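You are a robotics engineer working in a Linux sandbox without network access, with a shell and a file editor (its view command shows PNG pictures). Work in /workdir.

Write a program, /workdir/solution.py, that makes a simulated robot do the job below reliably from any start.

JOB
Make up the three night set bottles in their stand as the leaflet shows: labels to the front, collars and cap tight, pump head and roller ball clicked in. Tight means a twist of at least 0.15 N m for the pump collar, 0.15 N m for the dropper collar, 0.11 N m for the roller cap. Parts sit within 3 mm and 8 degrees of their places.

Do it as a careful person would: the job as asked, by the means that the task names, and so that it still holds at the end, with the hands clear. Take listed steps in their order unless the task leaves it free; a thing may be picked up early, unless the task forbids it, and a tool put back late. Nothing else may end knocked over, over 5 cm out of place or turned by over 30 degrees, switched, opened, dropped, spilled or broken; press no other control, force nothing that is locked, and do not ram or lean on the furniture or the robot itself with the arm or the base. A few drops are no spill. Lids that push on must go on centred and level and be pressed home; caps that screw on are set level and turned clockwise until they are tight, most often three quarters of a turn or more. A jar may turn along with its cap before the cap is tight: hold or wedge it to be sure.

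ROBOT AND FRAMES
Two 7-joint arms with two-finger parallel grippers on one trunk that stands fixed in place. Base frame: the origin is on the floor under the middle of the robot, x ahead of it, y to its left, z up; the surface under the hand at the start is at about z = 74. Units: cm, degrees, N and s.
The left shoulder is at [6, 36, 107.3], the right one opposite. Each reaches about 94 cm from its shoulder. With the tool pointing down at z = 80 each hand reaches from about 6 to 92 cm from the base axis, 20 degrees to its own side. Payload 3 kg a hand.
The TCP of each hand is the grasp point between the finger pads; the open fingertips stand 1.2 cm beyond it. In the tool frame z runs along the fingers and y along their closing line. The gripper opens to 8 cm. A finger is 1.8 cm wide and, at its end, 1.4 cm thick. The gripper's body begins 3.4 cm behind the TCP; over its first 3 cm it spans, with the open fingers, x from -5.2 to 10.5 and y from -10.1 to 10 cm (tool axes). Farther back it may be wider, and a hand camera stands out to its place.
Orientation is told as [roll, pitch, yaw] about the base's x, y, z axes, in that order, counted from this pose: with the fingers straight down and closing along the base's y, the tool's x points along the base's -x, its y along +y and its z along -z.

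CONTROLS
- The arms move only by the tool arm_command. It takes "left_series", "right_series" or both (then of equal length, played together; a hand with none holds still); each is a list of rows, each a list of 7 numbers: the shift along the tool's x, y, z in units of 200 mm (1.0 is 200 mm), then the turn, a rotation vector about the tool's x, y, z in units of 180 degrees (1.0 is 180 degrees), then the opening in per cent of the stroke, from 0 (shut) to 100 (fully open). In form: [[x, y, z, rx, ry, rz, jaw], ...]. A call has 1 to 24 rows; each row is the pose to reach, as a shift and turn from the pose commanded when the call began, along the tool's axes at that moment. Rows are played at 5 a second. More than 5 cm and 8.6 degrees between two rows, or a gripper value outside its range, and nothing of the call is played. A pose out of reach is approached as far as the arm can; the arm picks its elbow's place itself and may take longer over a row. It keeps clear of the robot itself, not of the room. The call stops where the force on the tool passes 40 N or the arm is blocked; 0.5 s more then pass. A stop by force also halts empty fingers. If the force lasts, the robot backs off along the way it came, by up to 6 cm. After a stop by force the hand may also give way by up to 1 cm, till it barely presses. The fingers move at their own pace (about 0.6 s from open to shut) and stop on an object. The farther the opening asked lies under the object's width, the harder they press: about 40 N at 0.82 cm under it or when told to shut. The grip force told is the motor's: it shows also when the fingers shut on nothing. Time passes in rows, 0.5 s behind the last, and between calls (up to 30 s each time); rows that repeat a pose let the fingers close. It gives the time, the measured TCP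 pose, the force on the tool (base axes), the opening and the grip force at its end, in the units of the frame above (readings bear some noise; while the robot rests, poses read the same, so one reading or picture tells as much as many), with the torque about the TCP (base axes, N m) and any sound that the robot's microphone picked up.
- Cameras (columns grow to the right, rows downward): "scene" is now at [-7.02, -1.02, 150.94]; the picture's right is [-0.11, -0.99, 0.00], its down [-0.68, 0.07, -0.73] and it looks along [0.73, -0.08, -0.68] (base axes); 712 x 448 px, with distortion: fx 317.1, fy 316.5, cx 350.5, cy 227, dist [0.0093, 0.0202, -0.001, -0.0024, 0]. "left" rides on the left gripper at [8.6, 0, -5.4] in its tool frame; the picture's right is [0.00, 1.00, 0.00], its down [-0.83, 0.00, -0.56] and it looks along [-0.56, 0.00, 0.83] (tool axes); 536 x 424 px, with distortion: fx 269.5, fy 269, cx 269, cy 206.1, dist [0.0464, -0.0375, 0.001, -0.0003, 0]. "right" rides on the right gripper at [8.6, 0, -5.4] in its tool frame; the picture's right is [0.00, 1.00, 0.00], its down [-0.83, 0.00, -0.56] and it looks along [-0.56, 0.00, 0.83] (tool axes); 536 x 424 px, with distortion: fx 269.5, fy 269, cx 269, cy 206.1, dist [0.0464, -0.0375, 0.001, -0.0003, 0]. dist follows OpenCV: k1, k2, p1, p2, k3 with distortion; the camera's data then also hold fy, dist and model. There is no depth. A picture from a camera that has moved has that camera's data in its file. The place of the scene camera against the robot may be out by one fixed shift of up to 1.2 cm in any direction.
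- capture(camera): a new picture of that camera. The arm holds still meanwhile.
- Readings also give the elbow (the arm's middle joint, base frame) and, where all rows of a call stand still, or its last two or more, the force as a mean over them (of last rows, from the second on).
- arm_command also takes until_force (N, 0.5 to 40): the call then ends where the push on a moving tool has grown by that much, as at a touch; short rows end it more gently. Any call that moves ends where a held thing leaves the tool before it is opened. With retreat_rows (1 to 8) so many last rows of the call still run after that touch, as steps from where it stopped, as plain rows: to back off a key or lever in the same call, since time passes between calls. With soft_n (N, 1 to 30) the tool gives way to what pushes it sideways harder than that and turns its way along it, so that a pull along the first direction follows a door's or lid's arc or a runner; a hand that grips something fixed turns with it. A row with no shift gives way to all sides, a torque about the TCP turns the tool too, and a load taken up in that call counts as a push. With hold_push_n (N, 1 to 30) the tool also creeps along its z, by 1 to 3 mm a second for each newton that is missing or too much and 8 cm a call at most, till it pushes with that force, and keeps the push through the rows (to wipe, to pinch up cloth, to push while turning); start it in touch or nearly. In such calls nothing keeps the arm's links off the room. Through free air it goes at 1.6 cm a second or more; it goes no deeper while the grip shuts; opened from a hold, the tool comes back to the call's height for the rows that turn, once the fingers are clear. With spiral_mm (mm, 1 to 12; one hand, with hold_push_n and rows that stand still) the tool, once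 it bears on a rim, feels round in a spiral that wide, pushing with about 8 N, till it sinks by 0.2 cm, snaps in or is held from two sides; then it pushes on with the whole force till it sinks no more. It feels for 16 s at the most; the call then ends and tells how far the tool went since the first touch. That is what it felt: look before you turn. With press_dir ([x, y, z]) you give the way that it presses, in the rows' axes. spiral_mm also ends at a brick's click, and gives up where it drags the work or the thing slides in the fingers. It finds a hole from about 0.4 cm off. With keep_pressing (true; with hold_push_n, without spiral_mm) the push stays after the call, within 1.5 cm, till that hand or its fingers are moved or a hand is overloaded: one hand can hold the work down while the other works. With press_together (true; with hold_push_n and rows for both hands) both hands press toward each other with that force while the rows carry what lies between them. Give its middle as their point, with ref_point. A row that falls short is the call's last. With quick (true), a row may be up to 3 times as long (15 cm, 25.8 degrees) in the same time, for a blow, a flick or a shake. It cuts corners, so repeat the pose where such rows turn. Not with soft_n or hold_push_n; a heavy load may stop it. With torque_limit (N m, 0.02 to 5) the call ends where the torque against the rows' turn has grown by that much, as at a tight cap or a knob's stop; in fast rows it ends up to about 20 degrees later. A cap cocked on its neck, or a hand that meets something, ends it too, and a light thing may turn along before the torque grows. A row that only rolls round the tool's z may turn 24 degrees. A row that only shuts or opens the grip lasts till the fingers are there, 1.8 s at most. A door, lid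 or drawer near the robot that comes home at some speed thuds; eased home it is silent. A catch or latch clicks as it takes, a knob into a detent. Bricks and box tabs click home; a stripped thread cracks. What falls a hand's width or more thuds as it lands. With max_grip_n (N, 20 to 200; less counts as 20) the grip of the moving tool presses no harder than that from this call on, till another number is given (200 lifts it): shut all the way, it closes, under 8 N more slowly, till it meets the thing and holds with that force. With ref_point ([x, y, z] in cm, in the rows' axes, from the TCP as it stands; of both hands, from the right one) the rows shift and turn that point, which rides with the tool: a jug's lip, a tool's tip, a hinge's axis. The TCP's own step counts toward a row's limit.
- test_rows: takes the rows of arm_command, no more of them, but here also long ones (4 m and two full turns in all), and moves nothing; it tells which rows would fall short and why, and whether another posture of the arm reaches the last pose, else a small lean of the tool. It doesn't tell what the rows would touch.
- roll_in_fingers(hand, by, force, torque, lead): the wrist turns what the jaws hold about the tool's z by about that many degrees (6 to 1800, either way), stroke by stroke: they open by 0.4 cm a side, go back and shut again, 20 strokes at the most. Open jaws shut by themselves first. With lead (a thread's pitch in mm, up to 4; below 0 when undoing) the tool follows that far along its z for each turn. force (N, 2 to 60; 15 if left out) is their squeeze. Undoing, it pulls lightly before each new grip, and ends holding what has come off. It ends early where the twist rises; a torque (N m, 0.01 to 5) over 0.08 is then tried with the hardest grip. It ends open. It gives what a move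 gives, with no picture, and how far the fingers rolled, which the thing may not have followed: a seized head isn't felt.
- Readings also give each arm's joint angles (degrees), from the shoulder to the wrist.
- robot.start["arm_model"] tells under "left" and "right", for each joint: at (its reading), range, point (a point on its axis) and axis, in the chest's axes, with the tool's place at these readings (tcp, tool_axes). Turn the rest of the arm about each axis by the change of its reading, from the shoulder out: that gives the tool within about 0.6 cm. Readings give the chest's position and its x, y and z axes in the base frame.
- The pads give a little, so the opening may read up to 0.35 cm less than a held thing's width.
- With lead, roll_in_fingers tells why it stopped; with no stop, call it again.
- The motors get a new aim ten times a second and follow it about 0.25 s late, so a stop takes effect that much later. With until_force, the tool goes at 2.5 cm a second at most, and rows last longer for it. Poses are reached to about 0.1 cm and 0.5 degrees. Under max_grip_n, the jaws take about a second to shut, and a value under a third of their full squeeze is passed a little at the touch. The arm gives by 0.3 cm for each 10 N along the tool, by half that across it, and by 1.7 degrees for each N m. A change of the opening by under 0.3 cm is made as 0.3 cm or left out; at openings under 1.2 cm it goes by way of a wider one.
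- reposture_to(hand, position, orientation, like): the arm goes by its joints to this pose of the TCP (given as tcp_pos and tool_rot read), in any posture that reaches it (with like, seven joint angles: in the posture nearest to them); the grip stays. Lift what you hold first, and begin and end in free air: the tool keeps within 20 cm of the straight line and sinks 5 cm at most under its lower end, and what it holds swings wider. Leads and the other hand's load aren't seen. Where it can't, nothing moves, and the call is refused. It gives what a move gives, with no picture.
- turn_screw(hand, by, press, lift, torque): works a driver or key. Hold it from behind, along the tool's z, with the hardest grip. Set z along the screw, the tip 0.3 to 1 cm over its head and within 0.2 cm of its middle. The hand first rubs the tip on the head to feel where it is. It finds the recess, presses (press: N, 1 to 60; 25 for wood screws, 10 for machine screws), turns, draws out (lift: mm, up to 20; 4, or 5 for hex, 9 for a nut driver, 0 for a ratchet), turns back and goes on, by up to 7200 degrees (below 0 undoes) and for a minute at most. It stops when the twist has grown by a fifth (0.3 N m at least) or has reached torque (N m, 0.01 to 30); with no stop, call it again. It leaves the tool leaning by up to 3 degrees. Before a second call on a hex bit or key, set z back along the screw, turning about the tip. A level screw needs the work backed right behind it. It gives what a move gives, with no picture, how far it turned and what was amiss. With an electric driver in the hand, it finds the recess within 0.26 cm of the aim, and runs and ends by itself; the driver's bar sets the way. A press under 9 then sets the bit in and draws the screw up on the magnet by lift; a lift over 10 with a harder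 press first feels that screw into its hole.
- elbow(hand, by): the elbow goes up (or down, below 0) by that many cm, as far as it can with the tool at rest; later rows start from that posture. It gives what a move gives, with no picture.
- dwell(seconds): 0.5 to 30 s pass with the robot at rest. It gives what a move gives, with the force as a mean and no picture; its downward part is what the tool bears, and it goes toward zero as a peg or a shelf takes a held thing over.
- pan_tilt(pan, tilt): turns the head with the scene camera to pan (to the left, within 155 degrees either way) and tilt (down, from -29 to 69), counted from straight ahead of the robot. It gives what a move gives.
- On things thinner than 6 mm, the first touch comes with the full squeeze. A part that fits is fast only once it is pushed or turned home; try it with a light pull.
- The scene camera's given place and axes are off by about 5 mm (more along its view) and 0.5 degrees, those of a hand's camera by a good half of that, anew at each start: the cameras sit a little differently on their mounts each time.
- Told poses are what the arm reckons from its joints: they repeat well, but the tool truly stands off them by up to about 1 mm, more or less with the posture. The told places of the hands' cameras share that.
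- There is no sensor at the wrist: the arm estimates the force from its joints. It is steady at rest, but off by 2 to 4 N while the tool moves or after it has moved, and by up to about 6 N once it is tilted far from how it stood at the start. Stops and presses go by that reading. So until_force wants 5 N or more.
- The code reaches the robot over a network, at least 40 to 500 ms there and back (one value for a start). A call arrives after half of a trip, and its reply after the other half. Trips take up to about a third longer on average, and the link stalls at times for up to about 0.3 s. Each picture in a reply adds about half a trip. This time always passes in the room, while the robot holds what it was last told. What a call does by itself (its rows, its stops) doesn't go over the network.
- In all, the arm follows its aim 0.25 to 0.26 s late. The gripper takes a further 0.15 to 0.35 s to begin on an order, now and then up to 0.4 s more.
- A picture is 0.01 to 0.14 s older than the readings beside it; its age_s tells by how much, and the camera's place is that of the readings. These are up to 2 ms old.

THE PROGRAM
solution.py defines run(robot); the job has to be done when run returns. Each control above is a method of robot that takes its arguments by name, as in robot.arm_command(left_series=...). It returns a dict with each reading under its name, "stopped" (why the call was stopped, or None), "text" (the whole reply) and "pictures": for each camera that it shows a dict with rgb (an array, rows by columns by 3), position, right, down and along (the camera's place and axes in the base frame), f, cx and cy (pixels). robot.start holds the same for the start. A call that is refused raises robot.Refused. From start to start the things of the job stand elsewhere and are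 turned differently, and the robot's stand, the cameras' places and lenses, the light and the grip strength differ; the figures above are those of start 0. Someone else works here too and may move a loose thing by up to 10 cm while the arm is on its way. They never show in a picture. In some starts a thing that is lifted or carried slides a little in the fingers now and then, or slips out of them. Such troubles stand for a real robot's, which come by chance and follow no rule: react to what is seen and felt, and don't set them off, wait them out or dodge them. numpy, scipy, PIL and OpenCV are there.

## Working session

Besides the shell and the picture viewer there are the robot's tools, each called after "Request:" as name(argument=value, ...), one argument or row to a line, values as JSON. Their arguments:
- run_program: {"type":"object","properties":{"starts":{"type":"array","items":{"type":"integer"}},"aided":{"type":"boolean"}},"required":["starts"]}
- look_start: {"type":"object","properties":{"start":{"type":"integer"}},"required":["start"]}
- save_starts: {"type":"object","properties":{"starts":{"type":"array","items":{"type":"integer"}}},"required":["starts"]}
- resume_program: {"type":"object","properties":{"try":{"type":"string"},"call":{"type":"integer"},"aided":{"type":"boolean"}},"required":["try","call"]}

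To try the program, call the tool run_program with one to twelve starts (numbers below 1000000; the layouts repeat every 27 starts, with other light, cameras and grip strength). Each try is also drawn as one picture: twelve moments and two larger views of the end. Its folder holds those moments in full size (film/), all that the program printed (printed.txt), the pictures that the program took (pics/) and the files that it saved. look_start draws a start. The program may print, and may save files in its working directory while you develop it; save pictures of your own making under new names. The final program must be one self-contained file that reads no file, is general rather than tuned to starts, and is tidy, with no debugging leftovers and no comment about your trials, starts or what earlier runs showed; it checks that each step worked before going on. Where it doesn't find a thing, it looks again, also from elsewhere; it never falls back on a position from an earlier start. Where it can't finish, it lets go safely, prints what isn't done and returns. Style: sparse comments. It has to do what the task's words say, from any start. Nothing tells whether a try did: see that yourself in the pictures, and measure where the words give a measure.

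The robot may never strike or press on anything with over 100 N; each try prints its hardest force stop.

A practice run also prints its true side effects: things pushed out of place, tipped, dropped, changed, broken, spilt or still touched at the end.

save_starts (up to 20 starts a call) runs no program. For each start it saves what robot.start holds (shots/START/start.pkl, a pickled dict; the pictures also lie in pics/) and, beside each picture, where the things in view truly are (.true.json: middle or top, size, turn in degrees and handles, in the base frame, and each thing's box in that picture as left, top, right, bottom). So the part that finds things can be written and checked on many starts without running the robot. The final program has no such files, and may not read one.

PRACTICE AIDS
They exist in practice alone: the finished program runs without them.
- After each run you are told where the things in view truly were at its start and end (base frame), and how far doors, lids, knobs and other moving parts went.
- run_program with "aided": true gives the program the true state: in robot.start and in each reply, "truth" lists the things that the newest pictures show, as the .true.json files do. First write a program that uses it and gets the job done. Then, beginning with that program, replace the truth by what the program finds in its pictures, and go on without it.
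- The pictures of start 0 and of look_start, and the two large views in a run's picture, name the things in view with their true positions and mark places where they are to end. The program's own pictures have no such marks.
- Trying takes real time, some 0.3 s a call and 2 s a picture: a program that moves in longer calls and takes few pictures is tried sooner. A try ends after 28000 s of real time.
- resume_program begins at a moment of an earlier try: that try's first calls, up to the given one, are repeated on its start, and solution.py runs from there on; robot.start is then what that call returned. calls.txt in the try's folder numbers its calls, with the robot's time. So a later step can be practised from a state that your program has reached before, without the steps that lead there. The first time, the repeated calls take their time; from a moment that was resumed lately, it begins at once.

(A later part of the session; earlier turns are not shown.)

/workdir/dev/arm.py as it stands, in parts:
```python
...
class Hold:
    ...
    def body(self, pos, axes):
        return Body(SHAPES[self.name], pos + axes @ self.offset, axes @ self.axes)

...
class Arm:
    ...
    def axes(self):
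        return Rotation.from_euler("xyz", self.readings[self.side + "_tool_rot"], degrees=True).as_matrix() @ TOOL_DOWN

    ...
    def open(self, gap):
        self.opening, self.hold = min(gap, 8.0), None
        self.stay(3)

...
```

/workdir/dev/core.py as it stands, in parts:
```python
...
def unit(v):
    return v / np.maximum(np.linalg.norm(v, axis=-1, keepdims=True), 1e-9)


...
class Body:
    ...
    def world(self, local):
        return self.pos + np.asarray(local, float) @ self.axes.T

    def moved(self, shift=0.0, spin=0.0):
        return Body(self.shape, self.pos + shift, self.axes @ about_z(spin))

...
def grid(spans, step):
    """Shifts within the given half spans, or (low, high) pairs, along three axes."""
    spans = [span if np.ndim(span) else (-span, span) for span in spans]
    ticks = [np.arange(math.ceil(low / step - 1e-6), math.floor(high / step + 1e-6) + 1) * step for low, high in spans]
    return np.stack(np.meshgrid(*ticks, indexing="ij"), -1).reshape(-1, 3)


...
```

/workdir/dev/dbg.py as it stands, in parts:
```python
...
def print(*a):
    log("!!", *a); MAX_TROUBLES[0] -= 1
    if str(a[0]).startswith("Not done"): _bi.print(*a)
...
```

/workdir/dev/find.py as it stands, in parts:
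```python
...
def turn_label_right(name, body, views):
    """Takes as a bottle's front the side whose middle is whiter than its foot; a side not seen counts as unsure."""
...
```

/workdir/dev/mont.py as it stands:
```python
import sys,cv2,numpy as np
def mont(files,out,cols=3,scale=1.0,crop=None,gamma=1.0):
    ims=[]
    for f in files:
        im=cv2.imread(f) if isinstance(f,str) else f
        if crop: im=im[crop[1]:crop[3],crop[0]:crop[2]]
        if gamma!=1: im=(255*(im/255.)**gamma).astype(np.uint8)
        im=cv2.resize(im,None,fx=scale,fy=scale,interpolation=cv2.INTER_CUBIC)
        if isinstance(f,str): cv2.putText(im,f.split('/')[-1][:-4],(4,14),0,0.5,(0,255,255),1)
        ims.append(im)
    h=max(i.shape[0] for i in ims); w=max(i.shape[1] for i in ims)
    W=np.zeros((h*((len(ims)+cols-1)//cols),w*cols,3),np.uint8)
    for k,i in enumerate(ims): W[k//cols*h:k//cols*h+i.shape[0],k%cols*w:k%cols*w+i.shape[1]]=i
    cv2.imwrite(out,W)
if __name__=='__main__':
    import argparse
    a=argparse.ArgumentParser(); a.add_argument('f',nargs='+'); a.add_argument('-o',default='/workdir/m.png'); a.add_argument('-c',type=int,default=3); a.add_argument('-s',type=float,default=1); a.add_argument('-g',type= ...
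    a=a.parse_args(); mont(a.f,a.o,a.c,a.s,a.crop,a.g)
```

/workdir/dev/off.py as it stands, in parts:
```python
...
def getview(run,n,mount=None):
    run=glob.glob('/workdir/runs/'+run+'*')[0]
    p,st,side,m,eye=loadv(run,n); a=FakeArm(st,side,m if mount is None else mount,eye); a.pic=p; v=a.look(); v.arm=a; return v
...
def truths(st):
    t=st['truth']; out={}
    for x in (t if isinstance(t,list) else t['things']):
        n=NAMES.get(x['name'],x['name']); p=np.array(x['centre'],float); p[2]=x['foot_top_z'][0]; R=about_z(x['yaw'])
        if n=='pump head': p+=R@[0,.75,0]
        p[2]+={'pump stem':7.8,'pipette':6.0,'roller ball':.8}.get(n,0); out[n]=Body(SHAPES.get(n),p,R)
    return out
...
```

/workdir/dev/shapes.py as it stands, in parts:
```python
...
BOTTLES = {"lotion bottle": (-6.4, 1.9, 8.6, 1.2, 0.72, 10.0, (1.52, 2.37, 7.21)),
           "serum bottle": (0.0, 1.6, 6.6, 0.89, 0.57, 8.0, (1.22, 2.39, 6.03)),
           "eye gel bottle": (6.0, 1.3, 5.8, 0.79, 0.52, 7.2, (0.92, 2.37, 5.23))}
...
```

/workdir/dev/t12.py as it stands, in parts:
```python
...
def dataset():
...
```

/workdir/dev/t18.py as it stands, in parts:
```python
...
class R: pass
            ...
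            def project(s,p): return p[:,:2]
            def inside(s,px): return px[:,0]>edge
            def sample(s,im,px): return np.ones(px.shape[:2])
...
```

```bash
cd /workdir/dev; cat shapes.py find.py
```

```text
STAND_TOP, STAND_HALF, POCKET_FLOOR, TRAY_HALF, TRAY_FLOOR = 2.8, (10.0, 3.8), 0.8, (13.5, 8.0), 0.4
# pocket's place along the stand, half width, shoulder, neck radius, bore radius, height, label (half width, foot, top)
BOTTLES = {"lotion bottle": (-6.4, 1.9, 8.6, 1.2, 0.72, 10.0, (1.52, 2.37, 7.21)),
           "serum bottle": (0.0, 1.6, 6.6, 0.89, 0.57, 8.0, (1.22, 2.39, 6.03)),
           "eye gel bottle": (6.0, 1.3, 5.8, 0.79, 0.52, 7.2, (0.92, 2.37, 5.23))}
# outer radius, height, radius of the hole
CAPS = {"pump collar": (1.6, 1.75, 0.62), "dropper collar": (1.3, 1.8, 0.62), "roller cap": (1.2, 3.15, 0)}
# parts that stand in a holder: its height over the table and its radius
HOLDERS = {"pump stem": (8.4, 0.95), "pipette": (6.6, 0.8), "roller ball": (1.4, 0.95)}
ROUND = (*CAPS, *HOLDERS)
# In the leaflet's order: what each part goes on and how high it sits there, how far over that seat it meets it and
# a light touch leaves it, and the height, width and force of the grip on it.
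Part = namedtuple("Part", "base seat entry rest grip width force")
PARTS = {"stand": Part(None, 0.0, 0.3, 0.0, 2.4, 2.9, 40),
         "lotion bottle": Part("stand", POCKET_FLOOR, 2.0, 0.0, 7.2, 3.8, 30),
         "serum bottle": Part("stand", POCKET_FLOOR, 2.0, 0.0, 5.9, 3.2, 30),
         "eye gel bottle": Part("stand", POCKET_FLOOR, 2.0, 0.0, 5.0, 2.6, 30),
         "pump stem": Part("lotion bottle", 10.0, 7.8, 0.9, 1.5, 1.2, 30),
         "pump collar": Part("pump stem", -1.25, 1.2, 0.0, 1.4, 3.2, 30),
         "pump head": Part("pump stem", 1.5, 1.1, 0.45, 1.4, 1.8, 40),
         "pipette": Part("serum bottle", 8.0, 6.0, 0.0, 1.6, 1.2, 30),
         "dropper collar": Part("serum bottle", 6.75, 2.95, 0.75, 1.6, 2.6, 30),
         "roller ball": Part("eye gel bottle", 7.2, 0.8, 0.1, 1.32, 1.5, 40),
         "roller cap": Part("eye gel bottle", 6.0, 1.2, 0.7, 2.0, 2.4, 30)}
STAND_WALLS = (-3.05, 3.15)
# The hand in its tool frame: a finger, counted from its pad's face, and the body with its bracket and camera.
FINGER_BOXES = np.array([((-0.9, -0.03, -0.65), (0.9, 1.4, 0.9)), ((-0.9, 0.9, -1.6), (0.9, 2.1, -0.65)),
                         ((-1.0, 1.3, -2.4), (1.0, 2.8, -1.5)), ((-1.1, 1.4, -5), (1.1, 3.3, -2.3))])
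PALM_BOXES = np.array([((-1.7, 0, -5), (1.7, 10.1, -3.4)), ((-2.4, 0, -15), (2.4, 10.1, -5)),
                       ((-5.2, 0, -15), (0, 1.6, -4.3)), ((0, 0, -15), (10.5, 2.5, -4.5))])


def make_stand():
    s = Shape()
    hx, hy = STAND_HALF
    s.loop(rectangle(-hx + 0.02, hx - 0.02, -hy, hy, STAND_TOP), step=0.4)
    s.loop(front_rectangle(4.52, -hy, 0.89, 2.31), step=0.4)
    s.boxes.append((np.array([-hx, -hy, 0]), np.array([hx, hy, STAND_TOP])))
    for at, half, *_ in BOTTLES.values():
        pocket = half + 0.045
        s.loop(rectangle(at - pocket, at + pocket, -pocket, pocket, STAND_TOP))
    along = np.linspace(-9.2, 9.2, 7)
    s.spot("white", [(x, y, STAND_TOP) for x in along for y in (-2.9, 2.9)] + [(x, 0, STAND_TOP) for x in (-9.2, -3, 3, 8.7)])
    s.spot("white", [(x, y, STAND_TOP) for x in along for y in (-6, 6)] + [(x, y, STAND_TOP) for x in (-12, 12) for y in (-2, 0, 2)], -1)
    return s


def make_tray():
    s = Shape()
    hx, hy = TRAY_HALF
    for k in (1, -1):
        s.line((1 - hx, k * (hy - 0.15), 1.2), (hx - 1, k * (hy - 0.15), 1.2), 0.15, 0.6)
        s.line((k * (hx - 0.15), 1 - hy, 1.2), (k * (hx - 0.15), hy - 1, 1.2), 0.15, 0.6)
    for margin, weight in ((-0.9, 1), (0.9, -1)):
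        x, y = hx + margin, hy + margin
        s.spot("teal", [(t * x, k * y, 1) for t in np.linspace(-0.85, 0.85, 7) for k in (1, -1)]
               + [(k * x, t * y, 1) for t in np.linspace(-0.75, 0.75, 5) for k in (1, -1)], weight)
    return s


def make_bottle(half, shoulder, neck, bore, height, label, paint):
    s = Shape()
    s.block((-half + 0.015, -half + 0.015, 0), (half - 0.015, half - 0.015, shoulder), 0.25)
    s.rod(neck, shoulder, height - 0.04, rims=(False, True))
    s.ring(bore, height - 0.04)
    s.loop(front_rectangle(label[0], -half - 0.005, *label[1:]))
    s.spot(paint, np.vstack([circle(half - 0.25, shoulder), circle(neck - 0.15, height - 0.1), circle(half - 0.4, 0.5)]))
    s.spot(paint, circle(half * 1.4 + 1.3, shoulder), -0.5)
    return s


def make_shapes():
    """The things as the leaflet draws them: z up, the front along -y. Inserts count from their seating face."""
    shapes = {"stand": make_stand(), "tray": make_tray()}
    for (name, sizes), paint in zip(BOTTLES.items(), ("pink", "brown", "green")):
        shapes[name] = make_bottle(*sizes[1:], paint)
    for (name, (radius, height, hole)), paint in zip(CAPS.items(), ("gold", "white", "silver")):
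        s = shapes[name] = Shape()
        s.rod(radius, 0, height)
        s.spot(paint, circle((radius + hole) / 2, height, 12) if hole else np.vstack([circle(0.3, height, 6), circle(0.95, height)]))
        s.spot(paint, circle(radius + 1.0, height, 12), -0.7)
        if hole:
            s.ring(hole, height)
    s = shapes["pump stem"] = Shape()
    s.rod(1.14, 0, 0.2)
    s.rod(0.6, 0.2, 1.4, rims=(False, True))
    s.rod(0.28, 1.4, 2.6, rims=(False, True))
    s.rod(0.55, -3.0, 0, rims=(False, False))
    s.rod(0.17, -7.8, -3.5, rims=(False, False))
    s.spot("white", np.vstack([circle(0.85, 0.2), np.outer((0.6, 1.0, 1.4, 1.9, 2.3), UP)]))
    s.spot("white", circle(2.4, 0.8), -0.7)
    s = shapes["pipette"] = Shape()
    s.rod(0.83, 0, 0.12, rims=(True, False))
    s.rod(0.59, 0.12, 2.6, rims=(False, False))
    s.ring(0.001, 2.6, 0.59, n=8)
    s.rod(0.3, -5.2, 0, rims=(False, False))
    s.spot("black", np.vstack([circle(0.3, z, 4) for z in (0.4, 1.2, 2.0, 2.7)]))
    s.spot("black", circle(2.2, 1.6), -0.7)
    s = shapes["roller ball"] = Shape()
    s.rod(0.755, 0, 0.88)
    s.ring(0.45, 0.88)
    s.rod(0.52, -0.8, 0, rims=(True, False))
    s.spot("silver", np.vstack([circle(0.55, 0.8), [(0, 0, 1.1)]]))
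    s.spot("silver", circle(1.2, 0.8, 12), -1)
    s = shapes["pump head"] = Shape()
    s.rod(0.9, 0, 1.72)
    s.block((-0.35, -2.39, 1.15), (0.35, -0.8, 1.7), 0.08, 0.15)
    s.spot("crimson", circle(0.6, 1.6), 0.7)
    s.spot("crimson", [(0, y, 1.5) for y in (-1.3, -1.7, -2.1)], 0.3)
    for name, (height, radius) in HOLDERS.items():
        s = shapes[name + " holder"] = Shape()
        s.rod(radius, -height, -0.02)
    s = shapes["pad"] = Shape()
    for x, z, end in ((0.87, 0.85, 1.3), (0.87, -0.65, 0.83), (-0.87, -0.65, 0.83)):
        s.line((x, 0.25, z), (x, end, z), step=0.1)
    s.line((0.87, 0.93, -0.55), (0.87, 0.93, 0.75), step=0.1)
    s.line((0.87, 1.415, -0.45), (0.87, 1.415, 0.75), step=0.1)
    s = shapes["finger"] = Shape()
    s.boxes = list(FINGER_BOXES)
    return shapes


SHAPES = make_shapes()


def fit(body, views, shift, tilt=0.0, spin=0.0, others=(), frame=np.eye(3), pivot=(0, 0, 0), reaches=(3, 2, 2, 1.5)):
    """Refines a body's pose; shift (cm) and tilt, spin (degrees) are the doubts along and about the frame's axes."""
    point, axes = body.world(pivot), body.axes.copy()

    def place(x):
        body.axes = turn(frame @ x[3:]) @ axes
        body.pos = point + frame @ x[:3] - body.axes @ pivot

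    spread = np.maximum(np.r_[np.broadcast_to(shift, 3), np.broadcast_to(tilt, 2), spin], 1e-4)
    return adjust(place, spread, [(view, body) for view in views], others, reaches)[1]


def likely_places(shape, views, centre, radius, step, yaws, count):
    """The best few upright poses by paint alone, within radius of centre and at its height."""
    shifts = grid((radius, radius, 0), step)
    shifts = shifts[np.linalg.norm(shifts, axis=1) <= radius]
    scores = np.array([np.mean([view.paint_score(Body(shape, centre, about_z(yaw)), shifts) for view in views], 0) for yaw in yaws])
    best, places = scores.max(0), []
    for _ in range(count):
        k = best.argmax()
        if best[k] < 0.15:
            break
        places.append(Body(shape, centre + shifts[k], about_z(yaws[scores[:, k].argmax()])))
        best[np.linalg.norm(shifts - shifts[k], axis=1) < max(1.2, 8 * step - 2)] = 0
    return places


def likeness(body, views, others=()):
    """How well both the paint and the edges of a body match the views, from 0 to about 0.7."""
    here = np.zeros((1, 3))
    paint = np.mean([view.paint_score(body, here) for view in views])
    return float(max(paint, 0) * scores_at([(view, body) for view in views], here, 1.0, others)[0])


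def turn_label_right(name, body, views):
    """Takes as a bottle's front the side whose middle is whiter than its foot; a side not seen counts as unsure."""
    _, half, *_, (width, foot, top) = BOTTLES[name]
    patches = [[(x * width, -half, z) for x in (-0.7, 0, 0.7) for z in np.linspace(low, high, 6)]
               for low, high in ((foot + 0.2, foot + 1.4), (foot - 0.9, foot - 0.35))]
    sides = [Body(body.shape, body.pos, body.axes @ about_z(90 * k)) for k in range(4)]
    evidence = []
    for side in sides:
        points, total, weight = side.world(patches), 0.0, 0.03
        for view in views:
            pixels = view.project(points)
            if view.inside(pixels).all():
                facing = max(-unit(view.eye - points[0].mean(0)) @ side.axes[:, 1] - 0.1, 0)
                label, below = np.log(view.sample(view.tone, pixels).min(2)).mean(1)
                total, weight = total + facing * (label - below - 0.09), weight + facing
        evidence.append(total / weight)
    body.axes = sides[int(np.argmax(evidence))].axes


def holder_of(name, body):
    return [Body(SHAPES[name + " holder"], body.pos, np.eye(3))] if name in HOLDERS else []


def refine(name, body, views, span=0.6, others=()):
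    """Sets an upright body onto the edges nearby; returns the share of its edges that match."""
    others = [*others, *holder_of(name, body)]
    snap(body, views, (span, span, 0), span / 6, spins(0, 1) if name in ROUND else spins(9 * span, 3 * span), others)
    return fit(body, views, (0.3, 0.3, 0.05), 0, 0 if name in ROUND else 3, others)


def locate(name, views, centre, radius, floor, taken=()):
    """The upright thing that matches best within radius of centre, off the places taken, and its likeness."""
    shape, best = SHAPES[name], (None, 0.0)
    big = name in ("stand", "tray")
    rise = HOLDERS[name][0] - TRAY_FLOOR if name in HOLDERS else 0
    yaws = np.arange(0, 180, 5) if big else np.arange(0, 360, 30) if name == "pump head" else [0]
    middle = np.r_[centre[:2], floor(centre) + rise]
    for body in likely_places(shape, views, middle, radius, 0.6 if big else 0.3, yaws, 1 if big else 5):
        if any(np.linalg.norm(body.pos[:2] - place[:2]) < 1.9 for place in taken):
            continue
        body.pos[2] = floor(body.pos) + rise
        if name in BOTTLES:
            snap(body, views, (0.6, 0.6, 0), 0.2, spins(45, 6))
            turn_label_right(name, body, views)
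        if name == "pump head":
            snap(body, views, (0.45, 0.45, 0), 0.15, spins(30, 6))
        for trial in [body] + [Body(shape, body.pos, about_z(body.yaw + 180))] * (name == "stand"):
            refine(name, trial, views, 1.2 if big else 0.6)
            score = likeness(trial, views, holder_of(name, trial))
            if score > best[1]:
                best = trial, score
    return best
```

```bash
cd /workdir/dev; cat core.py calib.py
```

```text
import copy
import math
from collections import namedtuple
from functools import cached_property

import numpy as np
import cv2
from scipy.spatial.transform import Rotation

UP = np.array([0.0, 0.0, 1.0])
TOOL_DOWN = np.diag([-1.0, 1.0, -1.0])
TABLE = 74.0

# Colours as log(R/G), log(B/G): the table's wood as a camera sees it, the others against that wood, with their spreads.
WOOD = np.array([0.12, -0.32, 4.85], np.float32)
PAINTS = {"wood": (0.0, 0.0, 0.05, 0.08), "teal": (-0.38, 0.34, 0.08, 0.06), "grey": (-0.1, 0.235, 0.055, 0.065),
          "pink": (0.29, 0.34, 0.08, 0.07), "brown": (0.39, -0.3, 0.09, 0.2), "green": (-0.62, -0.04, 0.2, 0.09),
          "gold": (0.12, -0.64, 0.06, 0.16), "crimson": (0.55, 0.45, 0.08, 0.07)}


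def turn(rotvec):
    return cv2.Rodrigues(np.radians(np.asarray(rotvec, float)))[0]


def about_z(angle):
    return turn(UP * angle)


def unit(v):
    return v / np.maximum(np.linalg.norm(v, axis=-1, keepdims=True), 1e-9)


def apart(a, b):
    return math.hypot(a[0] - b[0], a[1] - b[1])


def wrap(angle):
    return (angle + 180) % 360 - 180


class Shape:
    """Edges and opaque solids of a thing, in its own frame.

    An edge sample with a radius stands for the silhouette of a rod of that radius."""

    def __init__(self):
        self.points, self.tangents, self.radii = np.zeros((0, 3)), np.zeros((0, 3)), np.zeros(0)
        self.boxes, self.rods, self.spots = [], [], []

    def spot(self, paint, points, weight=1.0):
        """Points that show this paint from above; with a weight under 0, points that don't."""
        self.spots.append((paint, np.array(points, float), weight))

    @cached_property
    def surface(self):
        u = unit(np.cross(self.tangents, np.eye(3)[np.abs(self.tangents).argmin(1)])) * self.radii[:, None]
        v = np.cross(self.tangents, u)
        points = np.vstack([self.points + u * math.cos(a) + v * math.sin(a) for a in np.arange(4) * np.pi / 4])
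        return points[np.unique(np.round(points / 0.2), axis=0, return_index=True)[1]]

    @cached_property
    def bounds(self):
        return np.array([self.surface.min(0), self.surface.max(0)])

    def edge(self, points, tangents, radius):
        for r in (radius, -radius) if radius else (0,):
            self.points = np.vstack([self.points, points])
            self.tangents = np.vstack([self.tangents, np.broadcast_to(tangents, points.shape)])
            self.radii = np.r_[self.radii, np.full(len(points), r)]

    def line(self, a, b, radius=0, step=0.2):
        a, b = np.array(a, float), np.array(b, float)
        n = max(2, int(np.linalg.norm(b - a) / step + 0.37))
        self.edge(a + (b - a) * ((np.arange(n) + 0.5) / n)[:, None], unit(b - a), radius)

    def loop(self, corners, radius=0, step=0.2):
        for a, b in zip(corners, corners[1:] + corners[:1]):
            self.line(a, b, radius, step)

    def ring(self, r, z, radius=0, at=(0, 0), n=32):
        self.edge(circle(r, z, n) + (*at, 0), np.cross(UP, circle(1, 0, n)), radius)

    def rod(self, r, z0, z1, at=(0, 0), rims=(True, True), step=0.15):
        self.line((*at, z0 + 0.05), (*at, z1 - 0.05), r, step)
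        for z, drawn in zip((z0, z1), rims):
            if drawn:
                self.ring(r, z, at=at)
        self.rods.append((*at, r, z0, z1))

    def block(self, low, high, r, step=0.25):
        """A box whose edges are rounded by r."""
        low, high = np.array(low, float), np.array(high, float)
        ends = np.array([low + r, high - r])
        for axis in range(3):
            for i, j in ((0, 0), (0, 1), (1, 0), (1, 1)):
                a, b = ends.copy()
                u, v = (axis + 1) % 3, (axis + 2) % 3
                a[u] = b[u] = ends[i, u]
                a[v] = b[v] = ends[j, v]
                self.line(a, b, r, step)
            lo, hi = ends.copy()
            lo[axis], hi[axis] = low[axis], high[axis]
            self.boxes.append((lo, hi))


def circle(r, z, n=8):
    a = np.arange(n) * 2 * np.pi / n
    return np.c_[r * np.cos(a), r * np.sin(a), np.full(n, z)]


def rectangle(x0, x1, y0, y1, z):
    return [(x0, y0, z), (x1, y0, z), (x1, y1, z), (x0, y1, z)]


def front_rectangle(half, y, z0, z1):
    return [(-half, y, z0), (half, y, z0), (half, y, z1), (-half, y, z1)]


class Body:
    def __init__(self, shape, pos, axes):
        self.shape, self.pos, self.axes = shape, np.array(pos, float), np.array(axes, float)

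    def world(self, local):
        return self.pos + np.asarray(local, float) @ self.axes.T

    def moved(self, shift=0.0, spin=0.0):
        return Body(self.shape, self.pos + shift, self.axes @ about_z(spin))

    @property
    def yaw(self):
        return math.degrees(math.atan2(self.axes[1, 0], self.axes[0, 0]))

    @property
    def tilt(self):
        return math.degrees(math.acos(min(self.axes[2, 2], 1)))

    def outline(self, eye):
        s = self.shape
        points, tangents = self.world(s.points), s.tangents @ self.axes.T
        to_eye = eye - points
        to_eye -= tangents * (to_eye * tangents).sum(1, keepdims=True)
        sine = np.clip(np.abs(s.radii) / np.maximum(np.linalg.norm(to_eye, axis=1), 1e-6), 0, 1)
        to_eye = unit(to_eye)
        side = np.cross(tangents, to_eye) * (s.radii * np.sqrt(1 - sine ** 2))[:, None]
        return points + side + to_eye * (np.abs(s.radii) * sine)[:, None], tangents

    def hides(self, points, eye, margin):
        """Which points this body, grown by margin, covers as seen from eye."""
        start = (points - self.pos) @ self.axes
        way = (eye - points) @ self.axes
        way[np.abs(way) < 1e-9] = 1e-9
        hidden = np.zeros(len(points), bool)
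        for low, high in self.shape.boxes:
            a, b = (low - margin - start) / way, (high + margin - start) / way
            hidden |= np.maximum(np.minimum(a, b).max(1), 0) < np.minimum(np.maximum(a, b).min(1), 1)
        flat = (way[:, :2] ** 2).sum(1)
        for x, y, r, z0, z1 in self.shape.rods:
            offset = start[:, :2] - (x, y)
            mid = -(offset * way[:, :2]).sum(1) / flat
            half = np.sqrt(np.maximum(mid ** 2 - ((offset ** 2).sum(1) - (r + margin) ** 2) / flat, 0))
            a, b = (z0 - margin - start[:, 2]) / way[:, 2], (z1 + margin - start[:, 2]) / way[:, 2]
            enter = np.maximum(np.maximum(mid - half, np.minimum(a, b)), 0)
            hidden |= enter < np.minimum(np.minimum(mid + half, np.maximum(a, b)), 1)
        return hidden


class View:
    """A picture with its camera; mount is the camera's shift (cm) and turn (degrees) in its own axes."""

    def __init__(self, picture, mount, blockers=()):
        self.rgb = np.ascontiguousarray(picture["rgb"])
        self.told_eye = np.array(picture["position"], float)
        u, _, vt = np.linalg.svd(np.array([picture[k] for k in ("right", "down", "along")], float))
        self.told_axes = u @ vt
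        self.focal = np.array([picture["f"], picture.get("fy", picture["f"])], float)
        self.centre = np.array([picture["cx"], picture["cy"]], float)
        self.dist = np.array(picture.get("dist", np.zeros(5)), float)
        self.size = np.array(self.rgb.shape[1::-1])
        self.blockers = list(blockers)
        self.tone = cv2.GaussianBlur(np.sqrt(self.rgb.astype(np.float32) + 10), (0, 0), 0.6)
        self.slopes, self.paints = {}, {}
        self.mount(mount)

    def mount(self, mount):
        self.eye = self.told_eye + mount[:3] @ self.told_axes
        self.axes = turn(mount[3:]) @ self.told_axes

    def bare(self):
        view = copy.copy(self)
        view.blockers = []
        return view

    def project(self, points):
        p = (points - self.eye) @ self.axes.T
        depth = np.maximum(p[..., 2], 1e-3)
        x, y = np.clip(p[..., 0] / depth, -1.6, 1.6), np.clip(p[..., 1] / depth, -1.2, 1.2)
        k1, k2, p1, p2, k3 = self.dist
        r2 = x * x + y * y
        gain = 1 + r2 * (k1 + r2 * (k2 + r2 * k3))
        bent = np.stack([x * gain + 2 * p1 * x * y + p2 * (r2 + 2 * x * x),
                         y * gain + 2 * p2 * x * y + p1 * (r2 + 2 * y * y)], -1)
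        bent[(p[..., 2] < 1) | (r2 > 2.2)] = 9
        return bent * self.focal + self.centre

    def rays(self, pixels):
        pixels = (np.asarray(pixels, float).reshape(-1, 1, 2) - self.centre) / self.focal
        flat = cv2.undistortPoints(pixels, np.eye(3), self.dist)[:, 0]
        return np.c_[flat, np.ones(len(flat))] @ self.axes

    def on_level(self, pixels, z):
        rays = self.rays(pixels)
        return self.eye + rays * ((z - self.eye[2]) / np.minimum(rays[:, 2:], -1e-3))

    def inside(self, pixels, border=3):
        return ((pixels > border) & (pixels < self.size - 1 - border)).all(-1)

    def sample(self, image, pixels):
        grid = pixels.reshape(len(pixels), -1, 2).astype(np.float32)
        values = cv2.remap(image, grid, None, cv2.INTER_LINEAR, borderMode=cv2.BORDER_REPLICATE)
        return values.reshape(pixels.shape[:-1] + image.shape[2:])

    def paint(self, name):
        """For each pixel, how likely it is to show this paint."""
        if not self.paints:
            red, green, blue = np.log(cv2.GaussianBlur(self.rgb.astype(np.float32), (0, 0), 0.7) + 6).transpose(2, 0, 1)
            tint = np.dstack([red - green, blue - green, green])
            table = self.project(grid(((55, 100), 50, 0), 0.7) + TABLE * UP)
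            table = tint[tuple(table[self.inside(table)].astype(int).T[::-1])]
            wood = table[(np.abs(table - WOOD) < (0.14, 0.15, 1.2)).all(1)]
            u, v, light = (tint - (np.median(wood, 0) if len(wood) > 60 else WOOD)).transpose(2, 0, 1)
            fits = {key: np.exp(-0.5 * (((u - u0) / su) ** 2 + ((v - v0) / sv) ** 2)) for key, (u0, v0, su, sv) in PAINTS.items()}
            total = sum(fits.values()) + 0.03
            self.paints.update({key: value / total for key, value in fits.items()})
            grey = self.paints["grey"]
            self.paints.update(white=grey * np.clip((light + 1.3) / 0.7, 0, 1), silver=grey * np.clip((light + 2.0) / 0.5, 0, 1),
                               black=np.clip((-1.3 - light) / 0.4, 0, 1) * np.clip(2 * grey + 0.3, 0, 1))
        return self.paints[name]

    def paint_score(self, body, shifts):
        """How well the body's paint would match the picture at each shift."""
        score = np.zeros(len(shifts))
        for paint, points, weight in body.shape.spots:
            for part in np.array_split(np.arange(len(shifts)), len(shifts) // 20000 + 1):
                pixels = self.project(body.world(points) + shifts[part, None])
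                score[part] += weight * (self.sample(self.paint(paint), pixels) * self.inside(pixels, 0)).mean(1)
        return score

    def edges_of(self, body, others=()):
        """Indices, pixels and normals of the body's edge samples that are in plain sight."""
        points, tangents = body.outline(self.eye)
        pixels = self.project(points)
        along = (self.project(points + 0.02 * tangents) - pixels) / 0.02
        scale = self.focal[0] / np.linalg.norm(points - self.eye, axis=1)
        seen = self.inside(pixels) & (np.linalg.norm(along, axis=1) > 0.3 * scale)
        seen &= ~body.hides(points, self.eye, -0.012)
        for other in others:
            if other is not body:
                seen &= ~other.hides(points, self.eye, -0.012)
        for blocker in self.blockers:
            if blocker.shape is not body.shape:
                seen &= ~blocker.hides(points, self.eye, 0.1)
        index = np.flatnonzero(seen)
        return index, pixels[index], unit(along[index]) @ np.array([[0, 1.0], [-1, 0]])

    def edge_score(self, body, shifts, blur=1.0, others=(), most=160):
        """How well the body's edges would lie on the picture's at each shift, and how many were tried."""
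        if blur not in self.slopes:
            smooth = cv2.GaussianBlur(self.tone, (0, 0), blur)
            gx, gy = (cv2.Sobel(smooth, -1, k, 1 - k, scale=(0.6 + blur) / 8) for k in (1, 0))
            self.slopes[blur] = np.dstack([(gx * gx - gy * gy).sum(2), (2 * gx * gy).sum(2)])
        index, _, normals = self.edges_of(body, others)
        count = len(index)
        if count < 5:
            return np.zeros(len(shifts)), 0
        some = np.unique(np.linspace(0, count - 1, most).astype(int))
        (nx, ny), points = normals[some].T, body.outline(self.eye)[0][index[some]]
        scores = []
        for part in np.array_split(shifts, len(shifts) // 2000 + 1):
            pixels = self.project(points + part[:, None])
            slope = self.sample(self.slopes[blur], pixels)
            across = np.sqrt(np.maximum(slope[..., 0] * (nx * nx - ny * ny) + slope[..., 1] * 2 * nx * ny, 0))
            scores.append((across / (across + 0.6) * self.inside(pixels)).mean(1))
        return np.concatenate(scores), count

    def nearest_edges(self, pixels, normals, reach):
        """Offset along each normal to the likeliest edge within reach, and that edge's strength."""
        steps = np.arange(-reach - 1.5, reach + 1.6, 0.5)
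        line = pixels[:, None] + normals[:, None] * steps[:, None]
        sideways = normals[:, None, ::-1] * (1, -1)
        profile = sum(self.sample(self.tone, line + k * sideways) for k in (-1, 0, 1)) / 3
        slope = np.linalg.norm(profile[:, 2:] - profile[:, :-2], axis=2)
        left, mid, right = slope[:, :-2], slope[:, 1:-1], slope[:, 2:]
        steps = steps[2:-2]
        score = np.where((mid >= left) & (mid > right), np.minimum(mid, 1.5) * np.exp(-(steps / reach) ** 2), 0)
        pick = np.arange(len(pixels)), score.argmax(1)
        left, mid, right = left[pick], mid[pick], right[pick]
        offset = steps[pick[1]] + 0.25 * (right - left) / np.maximum(2 * mid - left - right, 1e-6)
        return offset, np.where(score[pick] > 0, mid, 0)


def adjust(place, spread, pairs, others=(), reaches=(6, 4, 3, 2, 2, 1.5)):
    """Moves the parameters that place() applies till the bodies' edges lie on those in the views.

    Returns the parameters and the share of the edge samples that were matched."""
    spread = np.asarray(spread, float)
    x = np.zeros(len(spread))
    share = 0.0
    for reach in reaches:
        place(x)
        found = []
        for view, body in pairs:
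            index, pixels, normals = view.edges_of(body, others)
            if len(index):
                offset, strength = view.nearest_edges(pixels, normals, reach)
                found.append((view, body, index, pixels, normals, offset, strength))
        if not found:
            return x, 0.0
        offset = np.concatenate([f[5] for f in found])
        trust = np.clip((np.concatenate([f[6] for f in found]) - 0.15) / 0.5, 0, 1)
        slopes = np.zeros((len(offset), len(x)))
        for k, step in enumerate(np.eye(len(x)) * 1e-3):
            place(x + step)
            slopes[:, k] = np.concatenate([((view.project(body.outline(view.eye)[0][index]) - pixels) * normals).sum(1)
                                           for view, body, index, pixels, normals, _, _ in found]) / 1e-3
        change = np.zeros(len(x))
        for _ in range(6):
            weight = trust / (1 + ((offset - slopes @ change) / (0.3 * reach)) ** 2) ** 2
            change = np.linalg.solve(slopes.T @ (slopes * weight[:, None]) + np.diag(spread ** -2),
                                     slopes.T @ (weight * offset) - x / spread ** 2)
        x = x + change
        share = float(np.mean((np.abs(offset - slopes @ change) < 0.8) * trust))
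    place(x)
    return x, share


def grid(spans, step):
    """Shifts within the given half spans, or (low, high) pairs, along three axes."""
    spans = [span if np.ndim(span) else (-span, span) for span in spans]
    ticks = [np.arange(math.ceil(low / step - 1e-6), math.floor(high / step + 1e-6) + 1) * step for low, high in spans]
    return np.stack(np.meshgrid(*ticks, indexing="ij"), -1).reshape(-1, 3)


def scores_at(pairs, shifts, blur=1.0, others=()):
    tried = [view.edge_score(body, shifts, blur, others) for view, body in pairs]
    return sum(score * count for score, count in tried) / max(sum(count for _, count in tried), 1)


def snap(body, views, spans, step, turns=((0, 0, 0),), others=(), frame=np.eye(3), pivot=(0, 0, 0)):
    """Moves the body to the best of a grid of shifts and turns, given in the frame's axes."""
    point, shifts, best = body.world(pivot), grid(spans, step) @ frame.T, (-1, None, None)
    pixel = np.linalg.norm(point - views[0].eye) / views[0].focal[0]
    blur = float(np.clip(round(step / pixel) / 2, 1, 4))
    for spin in turns:
        axes = turn(frame @ spin) @ body.axes
        trial = Body(body.shape, point - axes @ pivot, axes)
        scores = scores_at([(view, trial) for view in views], shifts, blur, [o for o in others if o is not body])
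        if scores.max() > best[0]:
            best = scores.max(), trial.pos + shifts[scores.argmax()], axes
    score, body.pos, body.axes = best
    return score


def spins(span, step):
    return [(0, 0, angle) for angle in np.arange(-span, span + 1e-6, step)]


def calibrate_on_pads(arm, view):
    """Finds where the camera really sits from the open fingers in its picture."""
    bare = view.bare()
    bare.mount(np.zeros(6))
    shifts = grid((0.9, 0.9, 1.1), 0.06)
    scores = scores_at([(bare, pad) for pad in view.pads], -shifts @ bare.axes, 1.0)
    start = np.r_[shifts[scores.argmax()], 0, 0, 0]
    x, share = adjust(lambda x: bare.mount(start + np.r_[x, 0, 0, 0]), [0.3] * 3, [(bare, pad) for pad in view.pads], (), (3, 2, 2, 1.5))
    arm.mount = start + np.r_[x, 0, 0, 0]
    view.mount(arm.mount)
    return share


def calibrate_on_stand(arm, views, stand, others=()):
    """Refines the camera's mount and the stand's pose together, from views round the stand."""
    bare = [view.bare() for view in views]
    pos, axes, start = stand.pos.copy(), stand.axes.copy(), arm.mount.copy()

    def place(x):
        for view in views + bare:
            view.mount(start + x[:6])
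        stand.pos, stand.axes = pos + x[6:9], about_z(x[9]) @ axes

    pairs = [(view, stand) for view in views] + [(view, pad) for view in bare for pad in view.pads]
    x, share = adjust(place, [0.3] * 3 + [0.4] * 3 + [0.5] * 3 + [3], pairs, others, (6, 4, 4, 3, 3, 2, 2, 1.5))
    arm.mount = start + x[:6]
    return share
```

```bash
cd /workdir/dev; cat lv.py; cat t12.py; python3 lv.py 052_start3 19 21 23 35 37 61
```

```text
import sys,pickle,glob,numpy as np,cv2
from mont import mont
def loadv(run,n):
    p,st,side,mount,eye=pickle.load(open(f'{run}/v{n:04d}.pkl','rb')); p['rgb']=cv2.imdecode(p['rgb'],1); return p,st,side,mount,eye
if __name__=='__main__':
    import argparse
    a=argparse.ArgumentParser(); a.add_argument('run'); a.add_argument('n',nargs='+',type=int); a.add_argument('-c',type=int,default=4); a.add_argument('-s',type=float,default=1.5); a.add_argument('-g',type=float,default=.65); a.add_argument('--crop',type=int,nargs=4,default=[130,40,410,330]); a.add_argument('-o',default='/workdir/m.png')
    a=a.parse_args(); run=glob.glob('/workdir/runs/'+a.run+'*')[0]; ims=[]
    for n in a.n:
        im=cv2.rotate(loadv(run,n)[0]['rgb'][...,::-1],cv2.ROTATE_180)[a.crop[1]:a.crop[3],a.crop[0]:a.crop[2]].copy(); cv2.putText(im,str(n),(3,12),0,.4,(0,255,255)); ims.append(im)
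    mont(ims,a.o,a.c,a.s,gamma=a.g)
FILES=['core.py','shapes.py','arm.py','calib.py','find.py','bench.py','job.py']
exec(open('off.py').read())
import re
def dataset():
    for run in sorted(glob.glob('/workdir/runs/051_start*')):
        ns=sorted(int(f[-8:-4]) for f in glob.glob(run+'/v*.pkl')); tag=run.split('/')[-1]
        m={l.split()[2]:np.array(l.split('[')[2].split(']')[0].split(),float) for l in open(run+'/log.txt') if 'CALIB' in l}
        V={'right':[getview(tag,n,m['right']) for n in ns[1:7]],'left':[getview(tag,n,m['left']) for n in ns[7:13]]}
        T={}
        for v in V['left']+V['right']: T.update(truths(v.arm.readings))
        p=loadv(run,ns[0])[0]
        yield tag,V,T,View(p,np.zeros(6))
def circle(r,z,n=8): a=np.arange(n)*2*np.pi/n; return np.c_[r*np.cos(a),r*np.sin(a),np.full(n,z)]
if __name__=='__main__':
    P={n:np.vstack([circle(b[1]*1.1,b[2]-.1)[1::2],circle((b[3]+b[4])/2,b[5]-.1,4)]) for n,b in BOTTLES.items()}
    P.update({'pump collar':circle(1.1,1.7),'dropper collar':circle(.95,1.75),'roller cap':circle(.7,3.15),'pump head':circle(.5,1.7),'pump stem':np.vstack([circle(.8,.2),[[0,0,z] for z in (.6,1,1.4,2)]]),'pipette':np.array([[0,0,z] for z in (.5,1,1.5,2,2.5,2.8)]),'roller ball':np.vstack([circle(.55,.85),[[0,0,1.2]]]),
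      'stand':np.array([[x,y,2.8] for x in (-9,-3,3,9) for y in (-3,0,3)]),'left serum tray':np.array([[x,y,.4] for x in (-11,-4,0,4,11) for y in (-6.5,0)]),'right serum tray':np.array([[x,y,.4] for x in (-11,-4,0,4,11) for y in (-6.5,0)])})
    S={n:[] for n in P}; S['table']=[]
    for tag,V,T,sc in dataset():
        out=[]
        for side in V:
            for v in V[side][:3]:
                lg=np.log(cv2.GaussianBlur(v.rgb.astype(np.float32),(0,0),.8)+6)
                f=np.dstack([lg[...,0]-lg[...,1],lg[...,2]-lg[...,1],lg[...,1]])
                tan=(f[...,0]>0)&(f[...,0]<.35)&(f[...,1]<-.17)&(f[...,1]>-.6)&(f[...,2]>np.log(70))
                ref=np.median(f[tan],0); out.append(ref); f=f-ref
                S['table']+=list(f[tan][::997])
                for n in P:
                    if n in T and (T[n].pos[1]>T['stand'].pos[1])==(side=='left') or n=='stand':
                        px=v.project(T[n].world(P[n])); ok=v.inside(px)
                        if ok.any(): S[n]+=list(v.sample(f.astype(np.float32),px[ok][:,None])[:,0])
        print(tag,np.array(out)[[0,3]].round(2).tolist())
    for n,s in S.items():
        s=np.array(s); print(f'{n:18}',len(s),' | '.join(' '.join(f'{x:5.2f}' for x in np.percentile(s[:,k],[5,25,50,75,95])) for k in range(3)))Traceback (most recent call last):
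  File "/workdir/dev/lv.py", line 10, in <module>
    im=cv2.rotate(loadv(run,n)[0]['rgb'][...,::-1],cv2.ROTATE_180)[a.crop[1]:a.crop[3],a.crop[0]:a.crop[2]].copy(); cv2.putText(im,str(n),(3,12),0,.4,(0,255,255)); ims.append(im)
                  ~~~~~^^^^^^^
  File "/workdir/dev/lv.py", line 4, in loadv
    p,st,side,mount,eye=pickle.load(open(f'{run}/v{n:04d}.pkl','rb')); p['rgb']=cv2.imdecode(p['rgb'],1); return p,st,side,mount,eye
                                    ~~~~^^^^^^^^^^^^^^^^^^^^^^^^^^^^
FileNotFoundError: [Errno 2] No such file or directory: '/workdir/runs/052_start34/v0019.pkl'
```

View /workdir/m.png

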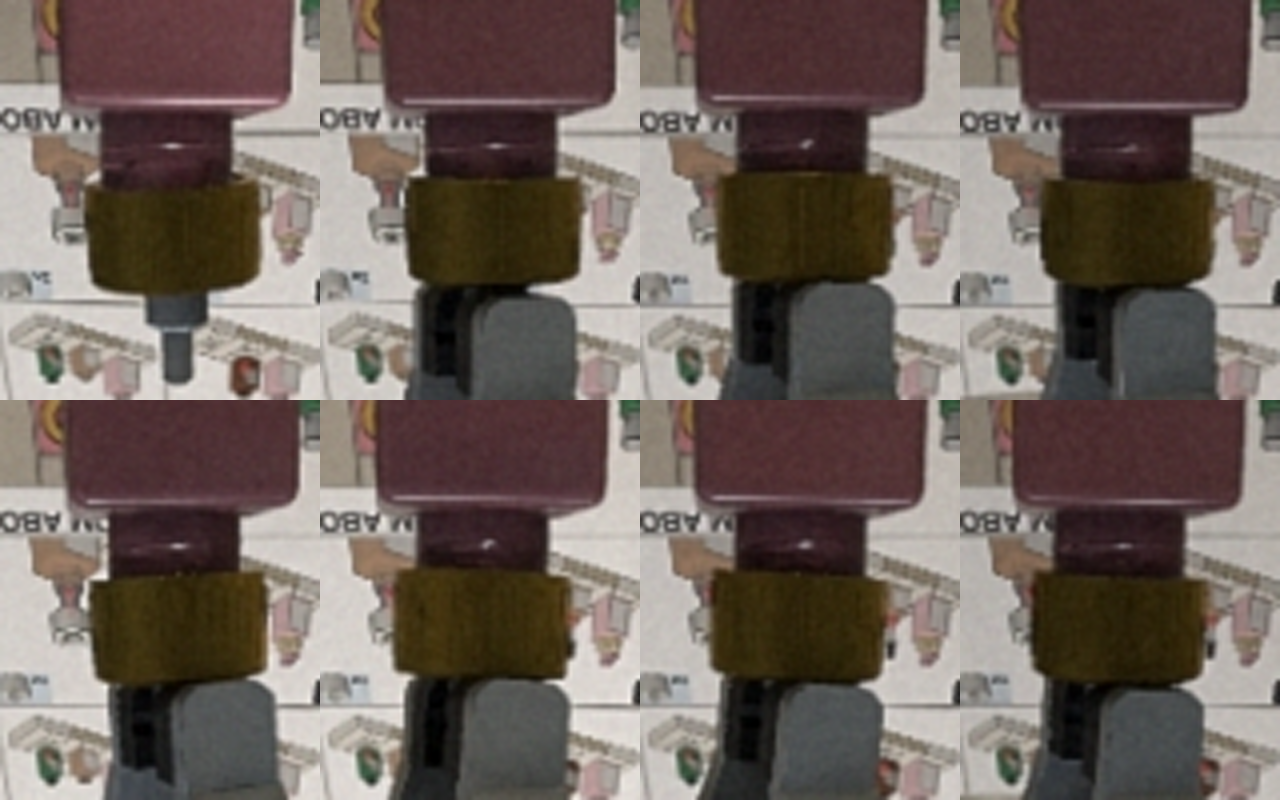

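```bash
cd /workdir/dev; sed -i "s#run=glob.glob('/workdir/runs/'+a.run+'\*')\[0\]#run=sorted(glob.glob('/workdir/runs/'+a.run+'*'))[0]#" lv.py; python3 lv.py 052_start3 19 21 23 35 37 61 -c 3 -s 1.5 --crop 130 60 410 330; cat off.py
```

```text
# offline loader of program parts
import pickle,glob,os,sys,time
exec(''.join(open('/workdir/dev/'+f).read() for f in FILES))
from lv import loadv
from mont import mont
np.set_printoptions(suppress=True,linewidth=200,precision=3)
class FakeArm(Arm):
    def __init__(s,st,side,mount=None,eye=(8.6,0,-5.4)): s.hold=None; s.readings=st; s.side=side; s.sign=1 if side=='left' else -1; s.mount=np.zeros(6) if mount is None else mount; s.eye_in_tool=np.array(eye)
    def call(s,c,**k): return {'pictures':{s.side:s.pic}}
def getview(run,n,mount=None):
    run=glob.glob('/workdir/runs/'+run+'*')[0]
    p,st,side,m,eye=loadv(run,n); a=FakeArm(st,side,m if mount is None else mount,eye); a.pic=p; v=a.look(); v.arm=a; return v
def oldview(f,side,mount=None):
    p,tr,st=pickle.load(open(f,'rb')); st['truth']=tr; a=FakeArm(st,side,mount); a.pic=p; v=a.look(); v.arm=a; return v
NAMES={'bottle stand':'stand','dropper pipette':'pipette'}
def truths(st):
    t=st['truth']; out={}
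    for x in (t if isinstance(t,list) else t['things']):
        n=NAMES.get(x['name'],x['name']); p=np.array(x['centre'],float); p[2]=x['foot_top_z'][0]; R=about_z(x['yaw'])
        if n=='pump head': p+=R@[0,.75,0]
        p[2]+={'pump stem':7.8,'pipette':6.0,'roller ball':.8}.get(n,0); out[n]=Body(SHAPES.get(n),p,R)
    return out
def draw(view,bodies,others=(),scale=3,crop=None,gamma=.7):
    im=(255*(view.rgb[...,::-1]/255.)**gamma).astype(np.uint8)
    im=cv2.resize(im,None,fx=scale,fy=scale,interpolation=cv2.INTER_CUBIC); allp=[np.zeros((0,2))]
    for b in bodies:
        i,px,n=view.edges_of(b,others); allp.append(px)
        for q in px: cv2.circle(im,tuple(np.round(((q+.5)*scale-.5)*8).astype(int)),6,(0,255,255),-1,cv2.LINE_AA,3)
    if crop:
        a=np.vstack(allp); c=(a.min(0)+a.max(0))/2 if len(a) else view.size/2
        x,y=np.clip(c-np.array(crop)/2,0,view.size-crop).astype(int)
        im=im[y*scale:(y+crop[1])*scale,x*scale:(x+crop[0])*scale]
    return cv2.rotate(im,cv2.ROTATE_180)
```

View /workdir/m.png

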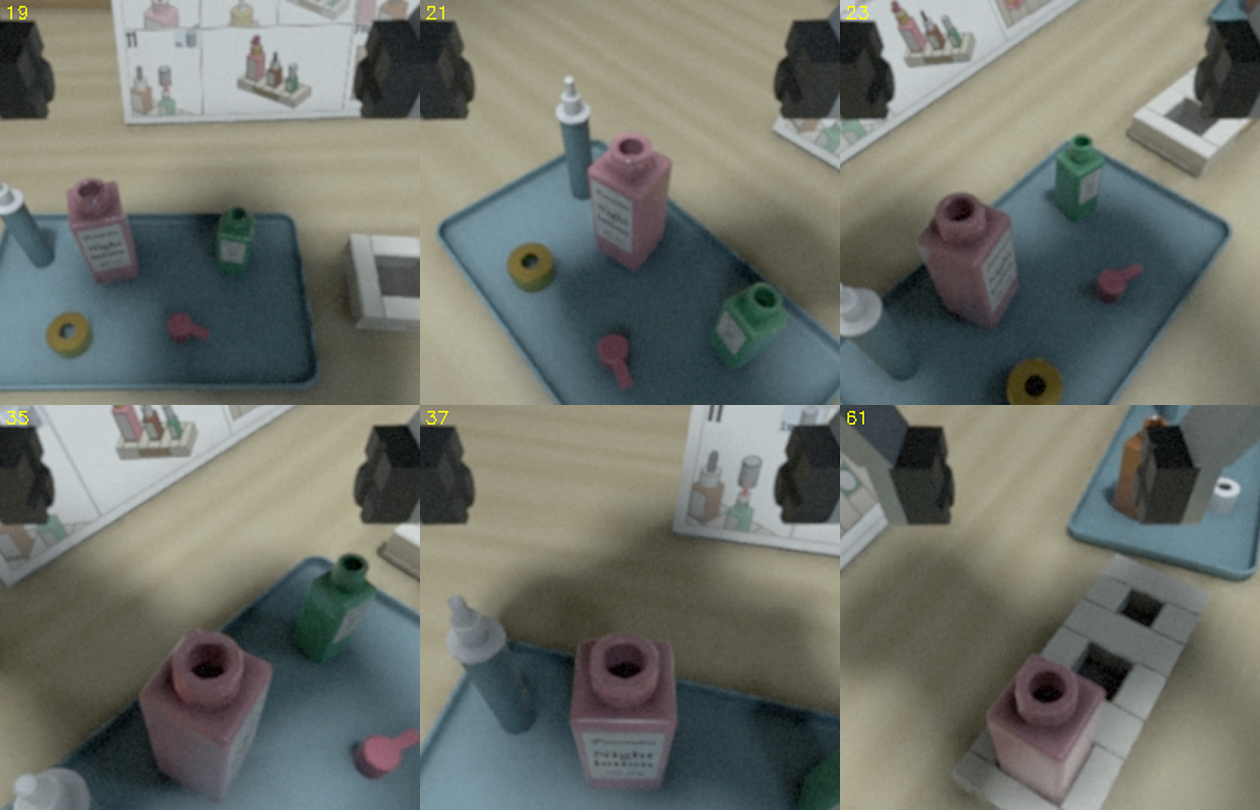

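```bash
cd /workdir/dev; python3 - <<'EOF'
s=open('find.py').read()
a=s.index("def turn_label_right"); b=s.index("def holder_of")
s=s[:a]+'''def turn_label_right(name, body, views):
    """Takes as a bottle's front the side that shows least of its own paint; a side not seen counts as unsure."""
    _, half, *_, (width, foot, top) = BOTTLES[name]
    label, paint = grid((0.75, 0, (0.15, 0.85)), 0.1) * (width, 0, top - foot) + (0, -half, foot), body.shape.spots[0][0]
    sides = [body.moved(spin=90 * k) for k in range(4)]
    evidence = []
    for side in sides:
        points, total, weight = side.world(label), 0.0, 0.05
        for view in views:
            pixels = view.project(points)[:, None]
            if view.inside(pixels).all():
                facing = max(-unit(view.eye - points.mean(0)) @ side.axes[:, 1] - 0.1, 0)
                total, weight = total + facing * (0.4 - view.sample(view.paint(paint), pixels).mean()), weight + facing
        evidence.append(total / weight)
    body.axes = sides[int(np.argmax(evidence))].axes


'''+s[b:]
open('find.py','w').write(s)
EOF
sed -i "s#run=glob.glob('/workdir/runs/'+run+'\*')\[0\]#run=sorted(glob.glob('/workdir/runs/'+run+'*'))[0]#" off.py
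cat > t20.py <<'EOF'
src=open('t12.py').read().split("def circle")[0]
exec(src)
import inspect
code=open('find.py').read(); code=code[code.index("def turn_label_right"):code.index("def holder_of")].replace("body.axes = sides[int(np.argmax(evidence))].axes","return np.round(evidence,2)")
exec(code)
for tag,V,T,sc in dataset():
    print(tag,*[f"{n[:3]} {turn_label_right(n,T[n],V['left' if T[n].pos[1]>T['stand'].pos[1] else 'right'][:3])}" for n in BOTTLES])
for run,ns in (('052_start3',(19,21,23)),('052_start3',(35,37)),('052_start3',(61,63))):
    V=[getview(run,n) for n in ns]; T=truths(V[-1].arm.readings); print(ns,turn_label_right('lotion bottle',T['lotion bottle'],V))
EOF
python3 t20.py
```

```text
051_start27 lot [ 0.38 -0.38  0.   -0.43] ser [0.37 0.37 0.   0.  ] eye [ 0.38  0.    0.   -0.42]
051_start29 lot [ 0.38 -0.43  0.   -0.42] ser [0.37 0.37 0.   0.  ] eye [ 0.38  0.06  0.   -0.38]
051_start34 lot [ 0.38 -0.42  0.   -0.42] ser [0.37 0.37 0.   0.  ] eye [ 0.38 -0.01  0.   -0.32]
051_start37 lot [ 0.38 -0.43  0.   -0.38] ser [0.38 0.37 0.   0.  ] eye [ 0.38 -0.    0.   -0.36]
051_start39 lot [ 0.38 -0.43  0.   -0.42] ser [0.37 0.37 0.   0.  ] eye [ 0.38  0.01  0.   -0.4 ]
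051_start44 lot [ 0.38 -0.43  0.   -0.42] ser [0.37 0.37 0.   0.  ] eye [ 0.38  0.12  0.   -0.39]
051_start45 lot [ 0.38 -0.44  0.   -0.44] ser [0.37 0.37 0.   0.  ] eye [ 0.38  0.06  0.   -0.33]
051_start48 lot [ 0.38 -0.46  0.   -0.39] ser [0.36 0.37 0.   0.  ] eye [ 0.35 -0.14  0.   -0.1 ]
051_start50 lot [ 0.38 -0.43  0.   -0.43] ser [0.37 0.38 0.   0.  ] eye [ 0.38  0.08  0.   -0.44]
051_start51 lot [ 0.38 -0.43  0.   -0.42] ser [0.37 0.37 0.   0.  ] eye [ 0.38 -0.04  0.   -0.44]
(19, 21, 23) [ 0.38 -0.4   0.   -0.42]
(35, 37) [ 0.32  0.    0.   -0.1 ]
(61, 63) [ 0.    0.    0.18 -0.01]
```

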